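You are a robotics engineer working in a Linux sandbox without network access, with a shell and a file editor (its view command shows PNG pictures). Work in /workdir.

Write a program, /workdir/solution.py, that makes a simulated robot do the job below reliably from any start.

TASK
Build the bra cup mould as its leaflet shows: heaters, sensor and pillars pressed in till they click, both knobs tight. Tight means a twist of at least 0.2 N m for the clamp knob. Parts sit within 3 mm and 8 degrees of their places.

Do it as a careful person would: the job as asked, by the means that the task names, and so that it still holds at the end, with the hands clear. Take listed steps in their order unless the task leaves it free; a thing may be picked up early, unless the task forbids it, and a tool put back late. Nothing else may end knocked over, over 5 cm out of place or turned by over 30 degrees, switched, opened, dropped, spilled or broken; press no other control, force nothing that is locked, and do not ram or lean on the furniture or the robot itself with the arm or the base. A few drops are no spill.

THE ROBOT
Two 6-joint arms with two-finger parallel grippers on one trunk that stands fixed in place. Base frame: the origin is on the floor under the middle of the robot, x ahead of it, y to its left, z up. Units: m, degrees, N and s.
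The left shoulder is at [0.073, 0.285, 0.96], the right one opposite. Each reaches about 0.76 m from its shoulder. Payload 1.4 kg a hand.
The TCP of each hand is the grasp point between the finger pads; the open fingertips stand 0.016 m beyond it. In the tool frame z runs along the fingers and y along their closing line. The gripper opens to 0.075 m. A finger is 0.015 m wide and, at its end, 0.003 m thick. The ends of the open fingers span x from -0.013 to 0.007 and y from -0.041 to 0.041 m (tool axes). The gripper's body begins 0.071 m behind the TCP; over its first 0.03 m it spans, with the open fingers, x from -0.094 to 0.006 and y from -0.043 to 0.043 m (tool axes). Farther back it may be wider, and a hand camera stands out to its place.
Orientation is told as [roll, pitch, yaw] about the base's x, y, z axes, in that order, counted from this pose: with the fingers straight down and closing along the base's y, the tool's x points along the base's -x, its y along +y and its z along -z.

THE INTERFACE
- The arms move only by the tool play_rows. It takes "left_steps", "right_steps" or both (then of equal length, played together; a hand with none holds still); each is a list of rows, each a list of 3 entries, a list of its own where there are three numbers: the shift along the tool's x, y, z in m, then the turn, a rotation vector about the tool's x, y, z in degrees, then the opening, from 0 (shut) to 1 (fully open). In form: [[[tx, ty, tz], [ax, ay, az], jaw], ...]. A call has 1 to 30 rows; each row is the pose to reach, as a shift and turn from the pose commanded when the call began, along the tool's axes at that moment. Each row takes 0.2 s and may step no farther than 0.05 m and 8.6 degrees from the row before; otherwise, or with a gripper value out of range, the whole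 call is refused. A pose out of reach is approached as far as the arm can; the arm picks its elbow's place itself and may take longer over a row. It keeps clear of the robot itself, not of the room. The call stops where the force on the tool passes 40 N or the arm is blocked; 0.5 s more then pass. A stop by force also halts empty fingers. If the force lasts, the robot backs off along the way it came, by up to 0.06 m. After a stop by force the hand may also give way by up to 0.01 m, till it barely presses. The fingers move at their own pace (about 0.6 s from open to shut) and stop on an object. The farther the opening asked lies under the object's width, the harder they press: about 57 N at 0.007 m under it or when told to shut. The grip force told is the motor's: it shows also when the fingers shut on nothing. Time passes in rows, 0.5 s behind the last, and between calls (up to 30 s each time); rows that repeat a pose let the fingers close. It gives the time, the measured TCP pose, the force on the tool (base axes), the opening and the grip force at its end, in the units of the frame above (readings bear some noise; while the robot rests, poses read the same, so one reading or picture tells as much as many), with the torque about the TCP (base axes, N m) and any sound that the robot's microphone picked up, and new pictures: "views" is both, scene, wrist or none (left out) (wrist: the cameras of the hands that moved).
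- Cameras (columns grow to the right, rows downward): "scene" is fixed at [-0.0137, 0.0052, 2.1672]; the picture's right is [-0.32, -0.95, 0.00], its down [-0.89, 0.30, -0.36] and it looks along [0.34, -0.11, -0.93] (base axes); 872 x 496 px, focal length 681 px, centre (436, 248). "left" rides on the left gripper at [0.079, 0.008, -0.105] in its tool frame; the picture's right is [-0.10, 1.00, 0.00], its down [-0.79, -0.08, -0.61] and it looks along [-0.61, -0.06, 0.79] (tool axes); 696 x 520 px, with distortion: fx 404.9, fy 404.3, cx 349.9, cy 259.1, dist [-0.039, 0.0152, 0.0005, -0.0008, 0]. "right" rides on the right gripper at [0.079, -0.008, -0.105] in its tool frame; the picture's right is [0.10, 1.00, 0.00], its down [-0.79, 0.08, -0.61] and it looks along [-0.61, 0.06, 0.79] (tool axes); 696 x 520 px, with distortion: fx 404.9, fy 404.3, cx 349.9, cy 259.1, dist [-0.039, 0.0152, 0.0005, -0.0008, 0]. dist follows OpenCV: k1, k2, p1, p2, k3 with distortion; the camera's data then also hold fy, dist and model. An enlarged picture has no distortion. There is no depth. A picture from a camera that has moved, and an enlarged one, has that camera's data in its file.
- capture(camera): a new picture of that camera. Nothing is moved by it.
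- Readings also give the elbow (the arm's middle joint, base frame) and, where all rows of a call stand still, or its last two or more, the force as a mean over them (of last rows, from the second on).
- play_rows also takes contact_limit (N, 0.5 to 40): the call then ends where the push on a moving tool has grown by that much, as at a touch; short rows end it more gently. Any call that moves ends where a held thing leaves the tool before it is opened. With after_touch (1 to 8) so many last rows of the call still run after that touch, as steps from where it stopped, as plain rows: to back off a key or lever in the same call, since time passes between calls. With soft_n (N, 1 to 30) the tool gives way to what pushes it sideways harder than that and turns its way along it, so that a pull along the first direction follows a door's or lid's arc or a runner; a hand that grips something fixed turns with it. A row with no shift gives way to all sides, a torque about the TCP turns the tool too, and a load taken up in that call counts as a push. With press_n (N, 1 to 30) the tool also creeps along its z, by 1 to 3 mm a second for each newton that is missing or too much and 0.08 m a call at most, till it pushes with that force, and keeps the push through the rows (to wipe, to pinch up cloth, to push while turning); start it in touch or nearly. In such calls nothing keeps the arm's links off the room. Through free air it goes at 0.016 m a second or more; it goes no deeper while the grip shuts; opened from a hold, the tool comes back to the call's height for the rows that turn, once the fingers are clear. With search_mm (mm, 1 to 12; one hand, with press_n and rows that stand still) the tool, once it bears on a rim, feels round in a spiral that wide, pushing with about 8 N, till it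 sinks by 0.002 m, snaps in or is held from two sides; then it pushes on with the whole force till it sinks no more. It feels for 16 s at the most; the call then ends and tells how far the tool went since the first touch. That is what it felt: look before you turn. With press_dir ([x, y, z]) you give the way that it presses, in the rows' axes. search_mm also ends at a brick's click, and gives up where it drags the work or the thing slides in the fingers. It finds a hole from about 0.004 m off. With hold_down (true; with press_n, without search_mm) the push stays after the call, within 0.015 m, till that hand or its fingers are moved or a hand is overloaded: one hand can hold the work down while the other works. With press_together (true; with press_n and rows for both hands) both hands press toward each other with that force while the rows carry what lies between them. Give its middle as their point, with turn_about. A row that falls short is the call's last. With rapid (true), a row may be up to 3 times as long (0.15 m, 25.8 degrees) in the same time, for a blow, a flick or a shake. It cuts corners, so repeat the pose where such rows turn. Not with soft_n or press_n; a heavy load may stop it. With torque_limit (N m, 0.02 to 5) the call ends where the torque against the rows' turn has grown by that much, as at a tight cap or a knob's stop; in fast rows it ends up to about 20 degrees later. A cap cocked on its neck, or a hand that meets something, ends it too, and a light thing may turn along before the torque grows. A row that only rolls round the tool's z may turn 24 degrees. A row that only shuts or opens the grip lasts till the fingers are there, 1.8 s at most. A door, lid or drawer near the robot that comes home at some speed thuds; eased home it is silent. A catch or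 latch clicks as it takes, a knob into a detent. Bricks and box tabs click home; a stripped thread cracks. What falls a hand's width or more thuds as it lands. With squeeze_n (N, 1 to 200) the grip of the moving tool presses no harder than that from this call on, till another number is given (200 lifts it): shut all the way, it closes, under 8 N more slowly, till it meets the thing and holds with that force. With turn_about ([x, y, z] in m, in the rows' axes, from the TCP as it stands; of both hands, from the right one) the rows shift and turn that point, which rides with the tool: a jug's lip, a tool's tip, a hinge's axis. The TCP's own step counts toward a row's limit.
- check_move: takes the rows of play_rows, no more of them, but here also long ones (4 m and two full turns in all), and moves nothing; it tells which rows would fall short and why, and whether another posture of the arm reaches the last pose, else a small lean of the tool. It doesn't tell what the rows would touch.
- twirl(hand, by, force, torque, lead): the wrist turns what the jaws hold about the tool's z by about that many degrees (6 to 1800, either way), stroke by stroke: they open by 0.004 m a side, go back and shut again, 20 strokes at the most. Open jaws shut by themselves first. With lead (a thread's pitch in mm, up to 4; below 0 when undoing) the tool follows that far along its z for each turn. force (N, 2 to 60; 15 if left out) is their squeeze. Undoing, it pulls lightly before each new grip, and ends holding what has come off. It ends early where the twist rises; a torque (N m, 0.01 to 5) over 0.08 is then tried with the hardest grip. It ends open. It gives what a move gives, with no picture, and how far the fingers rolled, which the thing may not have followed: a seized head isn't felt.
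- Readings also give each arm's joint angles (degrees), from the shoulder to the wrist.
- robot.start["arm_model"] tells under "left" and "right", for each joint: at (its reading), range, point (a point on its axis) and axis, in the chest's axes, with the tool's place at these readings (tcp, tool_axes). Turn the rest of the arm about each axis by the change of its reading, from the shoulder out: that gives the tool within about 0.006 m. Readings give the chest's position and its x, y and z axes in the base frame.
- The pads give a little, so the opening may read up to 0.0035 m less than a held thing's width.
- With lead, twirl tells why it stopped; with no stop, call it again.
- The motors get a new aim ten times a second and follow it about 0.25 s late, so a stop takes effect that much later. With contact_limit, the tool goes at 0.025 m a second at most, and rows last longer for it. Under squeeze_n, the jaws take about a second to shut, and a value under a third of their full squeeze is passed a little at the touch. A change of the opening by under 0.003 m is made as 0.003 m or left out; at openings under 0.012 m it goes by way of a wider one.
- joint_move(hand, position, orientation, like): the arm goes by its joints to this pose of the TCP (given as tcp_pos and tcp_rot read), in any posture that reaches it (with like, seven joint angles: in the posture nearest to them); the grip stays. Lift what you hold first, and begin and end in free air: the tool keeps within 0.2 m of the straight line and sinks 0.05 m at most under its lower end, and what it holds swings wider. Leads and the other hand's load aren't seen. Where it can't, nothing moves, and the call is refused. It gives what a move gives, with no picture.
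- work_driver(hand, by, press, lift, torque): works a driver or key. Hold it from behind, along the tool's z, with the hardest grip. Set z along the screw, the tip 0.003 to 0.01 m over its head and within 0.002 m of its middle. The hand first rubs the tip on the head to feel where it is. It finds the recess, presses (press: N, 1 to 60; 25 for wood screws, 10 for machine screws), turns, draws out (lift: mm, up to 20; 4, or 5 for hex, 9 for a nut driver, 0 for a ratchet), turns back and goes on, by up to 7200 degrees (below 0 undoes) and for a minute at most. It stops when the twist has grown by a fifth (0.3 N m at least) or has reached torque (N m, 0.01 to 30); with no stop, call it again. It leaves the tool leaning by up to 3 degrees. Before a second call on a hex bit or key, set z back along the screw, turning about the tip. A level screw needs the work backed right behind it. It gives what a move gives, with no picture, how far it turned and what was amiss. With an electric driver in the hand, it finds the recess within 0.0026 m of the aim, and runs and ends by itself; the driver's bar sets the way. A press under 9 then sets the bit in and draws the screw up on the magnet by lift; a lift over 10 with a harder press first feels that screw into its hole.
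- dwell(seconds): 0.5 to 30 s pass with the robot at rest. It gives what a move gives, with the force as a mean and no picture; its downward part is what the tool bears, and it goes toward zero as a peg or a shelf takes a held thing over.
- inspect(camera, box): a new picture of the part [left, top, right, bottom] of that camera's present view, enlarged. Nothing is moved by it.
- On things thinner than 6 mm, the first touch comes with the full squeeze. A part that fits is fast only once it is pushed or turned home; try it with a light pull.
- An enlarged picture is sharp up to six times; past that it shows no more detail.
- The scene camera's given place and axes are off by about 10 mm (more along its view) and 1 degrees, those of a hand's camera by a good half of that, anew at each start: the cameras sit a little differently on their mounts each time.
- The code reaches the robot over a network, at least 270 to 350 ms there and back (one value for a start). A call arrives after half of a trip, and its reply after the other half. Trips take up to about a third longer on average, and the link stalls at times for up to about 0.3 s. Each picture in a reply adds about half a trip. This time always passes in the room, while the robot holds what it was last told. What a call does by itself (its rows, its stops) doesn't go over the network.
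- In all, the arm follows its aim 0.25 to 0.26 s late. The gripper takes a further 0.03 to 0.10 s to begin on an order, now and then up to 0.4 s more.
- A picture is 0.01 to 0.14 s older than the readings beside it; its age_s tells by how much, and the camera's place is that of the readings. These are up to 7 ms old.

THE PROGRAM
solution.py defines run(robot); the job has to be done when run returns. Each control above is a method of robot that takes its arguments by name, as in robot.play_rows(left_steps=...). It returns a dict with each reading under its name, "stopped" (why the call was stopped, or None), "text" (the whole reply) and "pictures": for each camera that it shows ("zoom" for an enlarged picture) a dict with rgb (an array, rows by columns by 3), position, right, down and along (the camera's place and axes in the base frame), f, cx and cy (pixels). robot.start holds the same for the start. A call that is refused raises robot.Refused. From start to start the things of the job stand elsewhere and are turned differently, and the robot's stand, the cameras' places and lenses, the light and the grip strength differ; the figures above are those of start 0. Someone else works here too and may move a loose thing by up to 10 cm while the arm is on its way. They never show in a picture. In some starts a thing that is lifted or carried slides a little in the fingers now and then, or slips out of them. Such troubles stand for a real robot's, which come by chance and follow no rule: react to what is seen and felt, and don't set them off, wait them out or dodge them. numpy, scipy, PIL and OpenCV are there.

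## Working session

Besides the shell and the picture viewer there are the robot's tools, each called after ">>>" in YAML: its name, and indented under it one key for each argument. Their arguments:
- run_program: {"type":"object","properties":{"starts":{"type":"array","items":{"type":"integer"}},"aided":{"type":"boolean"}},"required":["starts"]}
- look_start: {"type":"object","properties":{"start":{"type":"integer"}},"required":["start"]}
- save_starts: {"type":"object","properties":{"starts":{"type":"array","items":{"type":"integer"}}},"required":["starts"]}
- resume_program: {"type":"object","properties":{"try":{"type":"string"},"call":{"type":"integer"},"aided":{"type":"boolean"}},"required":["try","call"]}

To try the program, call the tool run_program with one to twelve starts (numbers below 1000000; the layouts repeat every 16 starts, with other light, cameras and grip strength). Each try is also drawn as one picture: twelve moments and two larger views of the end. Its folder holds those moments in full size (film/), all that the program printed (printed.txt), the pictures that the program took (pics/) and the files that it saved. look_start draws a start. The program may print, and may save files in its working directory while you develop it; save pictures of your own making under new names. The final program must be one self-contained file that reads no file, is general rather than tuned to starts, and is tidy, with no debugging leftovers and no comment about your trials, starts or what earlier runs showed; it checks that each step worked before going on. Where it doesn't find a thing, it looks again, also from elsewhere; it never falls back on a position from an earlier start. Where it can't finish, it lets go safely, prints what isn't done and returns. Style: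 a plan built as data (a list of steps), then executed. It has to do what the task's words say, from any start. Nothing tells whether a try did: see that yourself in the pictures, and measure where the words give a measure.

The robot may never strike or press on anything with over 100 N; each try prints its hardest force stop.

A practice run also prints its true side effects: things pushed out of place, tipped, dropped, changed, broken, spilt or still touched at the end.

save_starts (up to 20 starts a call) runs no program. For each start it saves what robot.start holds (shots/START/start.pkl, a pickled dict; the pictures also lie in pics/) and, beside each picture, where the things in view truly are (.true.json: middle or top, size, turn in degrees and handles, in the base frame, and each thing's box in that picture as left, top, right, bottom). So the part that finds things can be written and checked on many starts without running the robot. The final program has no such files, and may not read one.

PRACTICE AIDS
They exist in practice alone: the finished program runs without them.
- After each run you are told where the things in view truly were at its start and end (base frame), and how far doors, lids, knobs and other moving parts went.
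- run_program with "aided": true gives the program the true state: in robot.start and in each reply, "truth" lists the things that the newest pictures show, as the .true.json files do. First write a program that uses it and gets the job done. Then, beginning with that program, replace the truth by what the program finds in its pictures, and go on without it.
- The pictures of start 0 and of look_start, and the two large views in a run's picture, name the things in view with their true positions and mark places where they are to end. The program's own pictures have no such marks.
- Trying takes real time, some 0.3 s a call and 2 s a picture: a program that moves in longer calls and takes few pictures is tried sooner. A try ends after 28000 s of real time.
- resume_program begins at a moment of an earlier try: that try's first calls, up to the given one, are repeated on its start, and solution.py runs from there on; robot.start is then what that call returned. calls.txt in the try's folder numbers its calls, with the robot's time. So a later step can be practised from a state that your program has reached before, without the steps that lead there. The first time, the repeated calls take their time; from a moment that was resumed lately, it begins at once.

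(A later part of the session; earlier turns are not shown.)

```bash
cd /workdir && wc -l dev/src/*.py && ls dev
```

```text
    24 dev/src/00_head.py
   130 dev/src/10_geometry.py
   300 dev/src/20_picture.py
   262 dev/src/30_arm.py
   180 dev/src/40_models.py
   125 dev/src/45_finding.py
   114 dev/src/50_motion.py
   338 dev/src/60_bench.py
   140 dev/src/70_planning.py
   321 dev/src/80_handling.py
    73 dev/src/85_knobs.py
   155 dev/src/90_plan.py
  2162 total
__pycache__
build.py
calib.py
core.py
data.py
det1.py
det2.py
det3.py
det3.sh
devtail.py
dims.py
dry.py
ed.py
exp1.py
exp10.py
exp11.py
exp12.py
exp13.py
exp14.py
exp15.py
exp16.py
exp17.py
exp18.py
exp2.py
exp3.py
exp4.py
exp5.py
exp6.py
exp7.py
exp8.py
exp9.py
exp_survey.py
explib.py
feas.py
held.py
kin.py
lab.py
lg.sh
mont.py
off.py
ov.py
pic.py
src
v.py
vis0.py
x.sh
```

```bash
cd /workdir && cat dev/src/00_head.py dev/src/10_geometry.py dev/src/20_picture.py
```

```text
"""Builds the bra cup mould of the leaflet with two soft arms.

The world frame is the robot's base frame, levelled on the mould's plate. All lengths are in
metres and all angles in radians. Poses are 4 x 4 matrices, or stacks of them.
"""
import contextlib
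import itertools
from dataclasses import dataclass, field, replace
from functools import cached_property, lru_cache

import cv2
import numpy as np
from scipy.optimize import least_squares
from scipy.spatial import cKDTree
from scipy.spatial.transform import Rotation

MM = 0.001
DEG = np.pi / 180
TABLE = 0.74
X, Y, Z = np.eye(3)


class Trouble(Exception):
    """A step did not work as meant."""
# ------------------------------------------------------------------ geometry


def unit(v):
    return v / np.maximum(np.linalg.norm(v, axis=-1, keepdims=True), 1e-12)


def shift(x=0.0, y=0.0, z=0.0):
    x, y, z = np.broadcast_arrays(x, y, z)
    T = np.tile(np.eye(4), x.shape + (1, 1))
    T[..., 0, 3], T[..., 1, 3], T[..., 2, 3] = x, y, z
    return T


def rot(axis, angle):
    """Turn about the x, y or z axis."""
    i, j = {"x": (1, 2), "y": (2, 0), "z": (0, 1)}[axis]
    T = np.tile(np.eye(4), np.shape(angle) + (1, 1))
    T[..., i, i] = T[..., j, j] = np.cos(angle)
    T[..., j, i], T[..., i, j] = np.sin(angle), -np.sin(angle)
    return T


def pose(position, axes):
    T = shift(*position)
    T[:3, :3] = axes
    return T


def inverse(T):
    return np.linalg.inv(T)


def apply(T, points):
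    return points @ np.swapaxes(T[..., :3, :3], -1, -2) + T[..., None, :3, 3]


def moved(T, twist):
    """T shifted by twist[:3] and turned about its own origin by twist[3:], in world axes."""
    return pose(T[:3, 3] + twist[:3], Rotation.from_rotvec(twist[3:]).as_matrix() @ T[:3, :3])


def difference(A, B):
    """The twist that takes B to A."""
    turn = Rotation.from_matrix(A[..., :3, :3] @ np.swapaxes(B[..., :3, :3], -1, -2)).as_rotvec()
    return np.concatenate([A[..., :3, 3] - B[..., :3, 3], turn], -1)


def between(A, B, count):
    """Poses on the straight way from A to B, without A."""
    twist = difference(B, A)
    return np.array([moved(A, twist * k / count) for k in range(1, count + 1)])


def raised(T, height):
    return shift(z=height) @ T


def flat(T, height=0.0):
    """The pose laid level at a height."""
    return shift(*T[:2, 3], height) @ rot("z", np.arctan2(T[1, 0], T[0, 0]))


def angle_between(a, b):
    return np.arccos(np.clip(np.sum(unit(a) * unit(b), -1), -1, 1))


def tool_axes(heading, tilt, spin=0.0):
    """Fingers down, leaning by tilt toward heading with the camera below, then spun."""
    return rot("z", heading) @ rot("y", np.pi - tilt) @ rot("z", spin)


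def grid(*values):
    return [v.ravel() for v in np.meshgrid(*values, indexing="ij")]


class Solids:
    """A set of boxes and cylinders, with signed distances and sight lines."""

    def __init__(self, poses=(), halves=(), rounds=()):
        self.poses = np.reshape(poses, (-1, 4, 4))
        self.halves = np.reshape(halves, (-1, 3))
        self.rounds = np.array(rounds, bool)

    def __add__(self, other):
        return Solids(np.r_[self.poses, other.poses], np.r_[self.halves, other.halves],
                      np.r_[self.rounds, other.rounds])

    def at(self, T):
        return Solids(T @ self.poses, self.halves, self.rounds)

    def distance(self, points, far=0.06):
        """Distance of each point from the nearest solid, told up to far."""
        cloud = points.reshape(-1, 3)
        result = np.full(len(cloud), far)
        x, y, z = np.ascontiguousarray(cloud.T)
        for T, half, is_round in zip(self.poses, self.halves, self.rounds):
            span = np.abs(T[:3, :3]) @ half + far
            near = np.flatnonzero((np.abs(z - T[2, 3]) < span[2]) & (np.abs(x - T[0, 3]) < span[0])
                                  & (np.abs(y - T[1, 3]) < span[1]))
            if len(near):
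                local = np.abs((cloud[near] - T[:3, 3]) @ T[:3, :3])
                if is_round:
                    local[:, 0], local[:, 1] = np.hypot(local[:, 0], local[:, 1]), -1.0
                out = local - half
                gap = np.linalg.norm(np.maximum(out, 0), axis=1) + np.minimum(out.max(1), 0)
                result[near] = np.minimum(result[near], gap)
        return result.reshape(points.shape[:-1])

    def hide(self, points, eye, depth=0.3 * MM):
        """Which points lie behind a solid that is shrunk by depth, seen from the eye."""
        axes, half = self.poses[:, :3, :3], (self.halves - depth)[:, None]
        start = (points - self.poses[:, None, :3, 3]) @ axes
        way = (eye - points) @ axes + 1e-12
        enter, leave = (-start - half * np.sign(way)) / way, (-start + half * np.sign(way)) / way
        a, b = np.sum(way[..., :2] ** 2, 2), np.sum((start * way)[..., :2], 2)
        root = np.sqrt(np.maximum(b * b - a * (np.sum(start[..., :2] ** 2, 2) - half[..., 0] ** 2), 0))
        enter[self.rounds, :, :2] = ((-b - root) / a)[self.rounds, :, None]
        leave[self.rounds, :, :2] = ((-b + root) / a)[self.rounds, :, None]
        return np.any(np.maximum(enter.max(2), 0.002) < np.minimum(leave.min(2), 0.9), 0)


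def box(x, y, z):
    """A box from its three ranges."""
    span = np.array([x, y, z], float)
    return Solids([shift(*span.mean(1))], [(span[:, 1] - span[:, 0]) / 2], [False])


def cylinder(radius, z, x=0.0, y=0.0):
    return Solids([shift(x, y, (z[0] + z[1]) / 2)], [[radius, radius, (z[1] - z[0]) / 2]], [True])
# ------------------------------------------------------------------ pictures and outline fitting

EDGE = 0.012


def given_place(data):
    """The camera's pose as the robot tells it."""
    axes = np.stack([data["right"], data["down"], data["along"]], 1)
    return pose(data["position"], Rotation.from_matrix(axes).as_matrix())


class Picture:
    """A pinhole picture and the pose of its camera in the world."""

    def __init__(self, rgb, f, centre, place):
        self.rgb, self.f, self.centre, self.place = rgb, f, np.array(centre, float), place
        self.tone = cv2.GaussianBlur(np.log(rgb.astype(np.float32) + 25), (0, 0), 0.8)
        self.screen = Solids()
        self.clear = np.pad(np.ones(np.subtract(rgb.shape[:2], 8), np.uint8), 4)

    @classmethod
    def of(cls, data, place):
        rgb, f = np.ascontiguousarray(data["rgb"]), data["f"]
        cx, cy = data["cx"] - 0.5, data["cy"] - 0.5
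        if np.any(data.get("dist", 0)):
            lens = np.array([[f, 0, cx], [0, data.get("fy", f), cy], [0, 0, 1]])
            pinhole = np.array([[f, 0, cx], [0, f, cy], [0, 0, 1]])
            maps = cv2.initUndistortRectifyMap(lens, np.array(data["dist"], float), None, pinhole,
                                               rgb.shape[1::-1], cv2.CV_32FC1)
            rgb = cv2.remap(rgb, *maps, cv2.INTER_CUBIC, borderMode=cv2.BORDER_REPLICATE)
        return cls(rgb, f, (cx, cy), place)

    @property
    def eye(self):
        return self.place[:3, 3]

    def project(self, points):
        local = (points - self.eye) @ self.place[:3, :3]
        return local[..., :2] / np.maximum(local[..., 2:], 1e-3) * self.f + self.centre

    def sees(self, pixels):
        u, v = pixels[..., 0], pixels[..., 1]
        return (u > 4) & (v > 4) & (u < self.clear.shape[1] - 5) & (v < self.clear.shape[0] - 5)

    def on_level(self, pixels, height):
        """Where the sight lines of these pixels cross a level plane."""
        slopes = (pixels - self.centre) / self.f
        rays = np.concatenate([slopes, np.ones_like(slopes[..., :1])], -1) @ self.place[:3, :3].T
        return self.eye + rays * (height - self.eye[2]) / np.minimum(rays[..., 2:], -1e-3)

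    def pixel_size(self, point):
        return max((point - self.eye) @ self.place[:3, 2], 0.7 * np.linalg.norm(point - self.eye)) / self.f

    def sample(self, image, pixels):
        """Values of an image of this picture's size at a 2-d array of pixels."""
        return cv2.remap(image, pixels.astype(np.float32), None, cv2.INTER_LINEAR,
                         borderMode=cv2.BORDER_REPLICATE)

    def edges(self, pixels, normals, signs, reach):
        """Offset along each normal of the best edge within reach, and its strength."""
        step = 0.5
        offsets = np.arange(-np.ceil(reach / step) - 2, np.ceil(reach / step) + 3) * step
        line = pixels[:, None] + normals[:, None] * offsets[:, None]
        side = normals[:, None, ::-1] * [1.2, -1.2]
        tone = sum(self.sample(self.tone, line + k * side) for k in (-1, 0, 1)) / 3
        slope = (tone[:, 2:] - tone[:, :-2]) / (2 * step)
        strength = np.sqrt(np.mean(slope ** 2, 2))
        strength[slope.mean(2) * signs[:, None] < 0] *= 0.1
        left, middle, right = strength[:, :-2], strength[:, 1:-1], strength[:, 2:]
        offsets = offsets[2:-2]
        merit = np.sqrt(middle) * np.exp(-0.5 * (offsets / reach) ** 2)
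        best = np.arange(len(pixels)), (merit * ((middle >= left) & (middle >= right))).argmax(1)
        a, b, c = left[best], middle[best], right[best]
        fine = np.clip(0.5 * (a - c) / np.minimum(a - 2 * b + c, -1e-6), -0.5, 0.5)
        gaps = offsets[best[1]] + fine * step
        found = (pixels + normals * gaps[:, None])[:, None] + side * np.array([-2, -1, 0, 1, 2])[:, None]
        tone = self.sample(self.tone, found)
        ripple = np.sqrt(np.mean((tone[:, 2:] - tone[:, :-2]) ** 2, (1, 2))) / 2.4
        return gaps, np.maximum(b - 1.5 * ripple, 0) * ((b >= a) & (b >= c))

    def cover(self, solids):
        """Take the parts of the picture that lie behind these boxes out of sight."""
        self.screen += solids
        for T, half in zip(solids.poses, solids.halves):
            corners = apply(T, np.stack(grid(*[np.linspace(-h, h, 5) for h in half]), 1))
            corners = corners[(corners - self.eye) @ self.place[:3, 2] > 0.02]
            if len(corners):
                cv2.fillConvexPoly(self.clear, cv2.convexHull(self.project(corners).astype(np.int32)), 0)
        return self

    @cached_property
    def open_view(self):
        """Where a small thing shows whole."""
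        return cv2.erode(self.clear, disc(24))

    @cached_property
    def edge_ways(self):
        """For eight directions, how plainly an edge runs that way, from 0 to 100."""
        across, down = (cv2.Sobel(self.tone, -1, *order) / 8 for order in ((1, 0), (0, 1)))
        xx, xy, yy = (cv2.transform(a * b, np.full((1, 3), 1 / 3)) for a, b in ((across, across), (across, down), (down, down)))
        strength = 100 * np.clip(np.sqrt(xx + yy) / (3 * EDGE), 0, 1)
        ways = np.float32([(np.cos(k * np.pi / 8), np.sin(k * np.pi / 8)) for k in range(8)])
        return [(strength * cv2.pow((s * s * xx - 2 * s * c * xy + c * c * yy) / (xx + yy + 1e-9), 8)).astype(np.uint8) for c, s in ways]


@lru_cache(maxsize=16)
def edge_maps(picture, slack):
    """For eight directions, how much more plainly than others an edge runs that way within some pixels."""
    maps = np.array([sum(cv2.dilate(way, disc(r)) for r in (slack // 2, slack)) // 2 for way in picture.edge_ways])
    return (maps.view(np.int8) - (maps.sum(0, np.int16) // 16).astype(np.int8)) * picture.clear.view(np.int8)


def disc(radius):
    return cv2.getStructuringElement(cv2.MORPH_ELLIPSE, (2 * radius + 1, 2 * radius + 1))


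@dataclass
class Shape:
    """A body: solids that fill it and the lines that show in pictures.

    rings are (x, y, z, radius, sign, bevel) about the z axis, with sign 1 where they are darker inside.
    cones are (x, y, z0, radius0, z1, radius1) and show by their flanks. lines are pairs of points.
    """
    solids: Solids
    rings: list = field(default_factory=list)
    cones: list = field(default_factory=list)
    lines: list = field(default_factory=list)

    def plus(self, other, at):
        """This shape with another one standing at a point."""
        x, y, z = at
        return Shape(self.solids + other.solids.at(shift(*at)),
                     self.rings + [np.add(ring, (x, y, z, 0, 0, 0)) for ring in other.rings],
                     self.cones + [np.add(cone, (x, y, z, 0, z, 0)) for cone in other.cones],
                     self.lines + [np.add(line, at) for line in other.lines])

    def outline(self, T, eye, spacing):
        """Points, tangents and contrast signs of the lines at pose T, hidden ones too."""
        eye = apply(inverse(T), eye[None])[0]
        parts = []

        def add_line(a, b):
            count = min(max(int(np.linalg.norm(b - a) / spacing), 2), 40)
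            along = (np.arange(count)[:, None] + 0.5) / count
            parts.append((a + (b - a) * along, np.tile(unit(b - a), (count, 1)), np.zeros(count)))

        for x, y, z, radius, sign, bevel in self.rings:
            count = min(max(int(2 * np.pi * radius / spacing), 12), 96)
            angle = np.arange(count)[:, None] * 2 * np.pi / count
            out = np.cos(angle) * X + np.sin(angle) * Y
            aside = np.abs(out @ (eye - [x, y, z]) - radius)[:, None]
            share = aside / (aside + abs(eye[2] - z) + 1e-9)
            parts.append(([x, y, z] + (radius - share * abs(bevel)) * out - (1 - share) * bevel * Z, np.cross(Z, out),
                          np.full(count, sign * np.sign(eye[2] - z))))
        for x, y, z0, r0, z1, r1 in self.cones:
            cosine = (r0 + (eye[2] - z0) * (r1 - r0) / (z1 - z0)) / max(np.hypot(eye[0] - x, eye[1] - y), 1e-6)
            if abs(cosine) < 0.9:
                for sense in (-1, 1):
                    angle = np.arctan2(eye[1] - y, eye[0] - x) + sense * np.arccos(cosine)
                    out = np.array([np.cos(angle), np.sin(angle), 0])
                    add_line([x, y, z0] + r0 * out, [x, y, z1] + r1 * out)
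        for a, b in self.lines:
            add_line(np.array(a, float), np.array(b, float))
        points, tangents, signs = (np.concatenate(column) for column in zip(*parts))
        return apply(T, points), tangents @ T[:3, :3].T, signs

    def trace(self, picture, T, others=None):
        """The visible outline at pose T: world points, pixels, normals and signs."""
        points, tangents, signs = self.outline(T, picture.eye, 3 * picture.pixel_size(T[:3, 3]))
        pixels = picture.project(points)
        run = picture.project(points + 0.1 * MM * tangents) - pixels
        normals = unit(run)[:, ::-1] * [-1, 1]
        seen = picture.sees(pixels) & (np.hypot(*run.T) * ((points - picture.eye) @ picture.place[:3, 2]) > 0.032 * MM * picture.f)
        seen[seen] = ~self.solids.at(T).hide(points[seen], picture.eye)
        seen[seen] = ~(picture.screen + (others or Solids())).hide(points[seen], picture.eye, -0.9 * MM)
        return points[seen], pixels[seen], normals[seen], signs[seen]


@dataclass
class Fit:
    """A fitted pose, the share of the visible outline that lies on edges, and its size."""
    pose: np.ndarray
    support: float
    count: int

    @property
    def merit(self):
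        return self.support ** 2 * self.count ** 0.25


def freedom(shifts, turns, axes=np.eye(3)):
    """Twists by which a pose may be expected to be off, along and about these axes."""
    twists = np.zeros((6, 6))
    twists[:3, :3], twists[3:, 3:] = axes * np.multiply(shifts, MM), axes * np.multiply(turns, DEG)
    return twists


def fit_outline(pictures, shape, start, twists, reach, others=None):
    """Move a shape along the twists till its outline lies on the pictures' edges."""
    amounts, T, found = np.zeros(twists.shape[1]), start, Fit(start, 0.0, 0)
    for share in (1.0, 0.6, 0.3, 0.1, 0.0):
        rows, gaps, strengths, widths, bearings = [], [], [], [], []
        for picture in pictures:
            points, pixels, normals, signs = shape.trace(picture, T, others)
            if len(points) < 4:
                continue
            width = max(2.0, share * reach / picture.pixel_size(T[:3, 3]))
            gap, strength = picture.edges(pixels, normals, signs, width)
            local = (points - picture.eye) @ picture.place[:3, :3]
            pull = np.c_[normals, -np.sum(normals * local[:, :2], 1) / local[:, 2]] * picture.f / local[:, 2:]
            pull = pull @ picture.place[:3, :3].T
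            rows.append(np.c_[pull, np.cross(points - T[:3, 3], pull)] @ twists)
            gaps.append(gap), strengths.append(strength), widths.append(np.full(len(gap), width))
            bearings.append(np.arctan2(normals[:, 1], normals[:, 0]) % np.pi // (np.pi / 6))
        if not rows:
            return found
        rows, gaps, strengths, widths, bearings = map(np.concatenate, (rows, gaps, strengths, widths, bearings))
        trust = np.clip(strengths / (3 * EDGE), 0, 1) ** 2
        step = np.zeros_like(amounts)
        for tightness in (1.0, 0.5, 0.3, 0.3):
            weight = trust / (1 + ((gaps - rows @ step) / (tightness * widths)) ** 2) ** 2 / (0.4 * widths) ** 2
            step = np.linalg.solve(rows.T * weight @ rows + np.eye(len(step)), rows.T * weight @ gaps - amounts)
        amounts = amounts + step
        T = moved(start, twists @ amounts)
        rarity = 1 / (np.sum(bearings[:, None] == bearings, 1) + 0.15 * len(gaps))
        found = Fit(T, np.average((strengths > 0.6 * EDGE) & (np.abs(gaps - rows @ step) < 1.0), weights=rarity), len(gaps))
    return found


def outline_scores(picture, shape, poses, offsets, slack):
    """How well a shape's outline meets the picture's edges, for each pose and each shift of it."""
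    pixel = picture.pixel_size(poses[0][:3, 3])
    maps = edge_maps(picture, int(np.clip(round(slack / pixel), 1, 10)))
    (rows, columns), axes = picture.clear.shape, picture.place[:3, :3]
    shifts = np.float32(offsets @ axes).T[:, :, None]
    scores = []
    for T in poses:
        points, tangents, _ = shape.outline(T, picture.eye, max(4 * pixel, 2 * slack))
        run = picture.project(points + 0.1 * MM * tangents) - picture.project(points)
        directions = np.round(np.arctan2(run[:, 1], run[:, 0]) / (np.pi / 8)).astype(np.int32) % 8
        x, y, z = np.float32((points - picture.eye) @ axes).T[:, None] + shifts
        scale = float(picture.f) / np.maximum(z, 0.01)
        u = np.clip(x * scale + float(picture.centre[0] + 0.5), 0, columns - 1).astype(np.int32)
        v = np.clip(y * scale + float(picture.centre[1] + 0.5), 0, rows - 1).astype(np.int32)
        at = v * columns + u
        scores.append(maps.take(at + directions * rows * columns).sum(1) / (picture.clear.take(at).sum(1) + 0.3 * len(points)))
    return np.array(scores) / 100


def search_outline(pictures, shape, poses, offsets, slack, count):
    """The few shifted poses at which a shape's outline best meets the pictures' edges."""
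    scores = sum(outline_scores(picture, shape, poses, offsets, slack) for picture in pictures)
    return [(scores[k].max(), shift(*offsets[scores[k].argmax()]) @ poses[k]) for k in np.argsort(-scores.max(1))[:count]]


def dark_holes(picture, height):
    """Middles (as complex numbers) and diameters of the round dark spots on a level plane."""
    grey = cv2.GaussianBlur(picture.rgb.max(2), (0, 0), 0.7)
    middles, sizes = [], []
    for level in np.geomspace(14, 130, 9):
        for contour in cv2.findContours((grey < level).astype(np.uint8), cv2.RETR_LIST, cv2.CHAIN_APPROX_NONE)[0]:
            if not 10 <= len(contour) <= 500 or cv2.contourArea(contour, True) > 0:
                continue
            rim = (picture.on_level(contour[:, 0].astype(float), height)[:, :2] / MM).astype(np.float32)
            (x, y), (short, long), _ = cv2.fitEllipse(rim)
            if 3 < short and long < min(40, 1.5 * short) and cv2.contourArea(rim) > 0.72 * short * long:
                middle = complex(x, y) * MM
                size = (short + long) / 2 * MM + picture.pixel_size(np.array([x * MM, y * MM, height]))
                twins = [k for k, m in enumerate(middles) if abs(m - middle) < 3 * MM]
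                if twins:
                    middles[twins[0]], sizes[twins[0]] = middle, size
                else:
                    middles.append(middle), sizes.append(size)
    return np.array(middles), np.array(sizes)


def match_holes(picture, pattern, height, slack, near=None):
    """Find a pattern of (x, y, radius) holes: the pose, and the pixels of the matched holes."""
    seen, sizes = dark_holes(picture, height)
    if len(seen) < 4:
        return None, {}
    model = pattern[:, 0] + 1j * pattern[:, 1]
    alike = np.abs(np.log(sizes[:, None] / 2 / pattern[:, 2])) < 0.35
    spot, hole = np.nonzero(alike)
    a, b = np.triu_indices(len(spot), 1)
    a, b = a[hole[a] != hole[b]], b[hole[a] != hole[b]]
    turn = (seen[spot[a]] - seen[spot[b]]) / (model[hole[a]] - model[hole[b]])
    origin = seen[spot[a]] - turn * model[hole[a]]
    keep = np.abs(np.abs(turn) - 1) < slack
    if near is not None:
        keep &= (np.abs(origin - complex(*near[:2, 3])) < 0.09) & (np.abs(turn - complex(*near[:2, 0])) < 0.35)
    if not keep.any():
        return None, {}
    turn, origin = turn[keep], origin[keep]
    gaps = np.abs((turn[:, None] * model + origin[:, None])[:, None] - seen[:, None]) + ~alike
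    tolerance = 2 * MM + 0.05 * slack
    best = (np.maximum(0, 1 - (gaps.min(1) / tolerance) ** 2).sum(1) + 0.2 * turn.real).argmax()
    pixels = picture.project(np.c_[seen.real, seen.imag, np.full(len(seen), height)])
    matched = {k: pixels[gap.argmin()] for k, gap in enumerate(gaps[best].T) if gap.min() < tolerance}
    return shift(origin[best].real, origin[best].imag, height) @ rot("z", np.angle(turn[best])), matched
```

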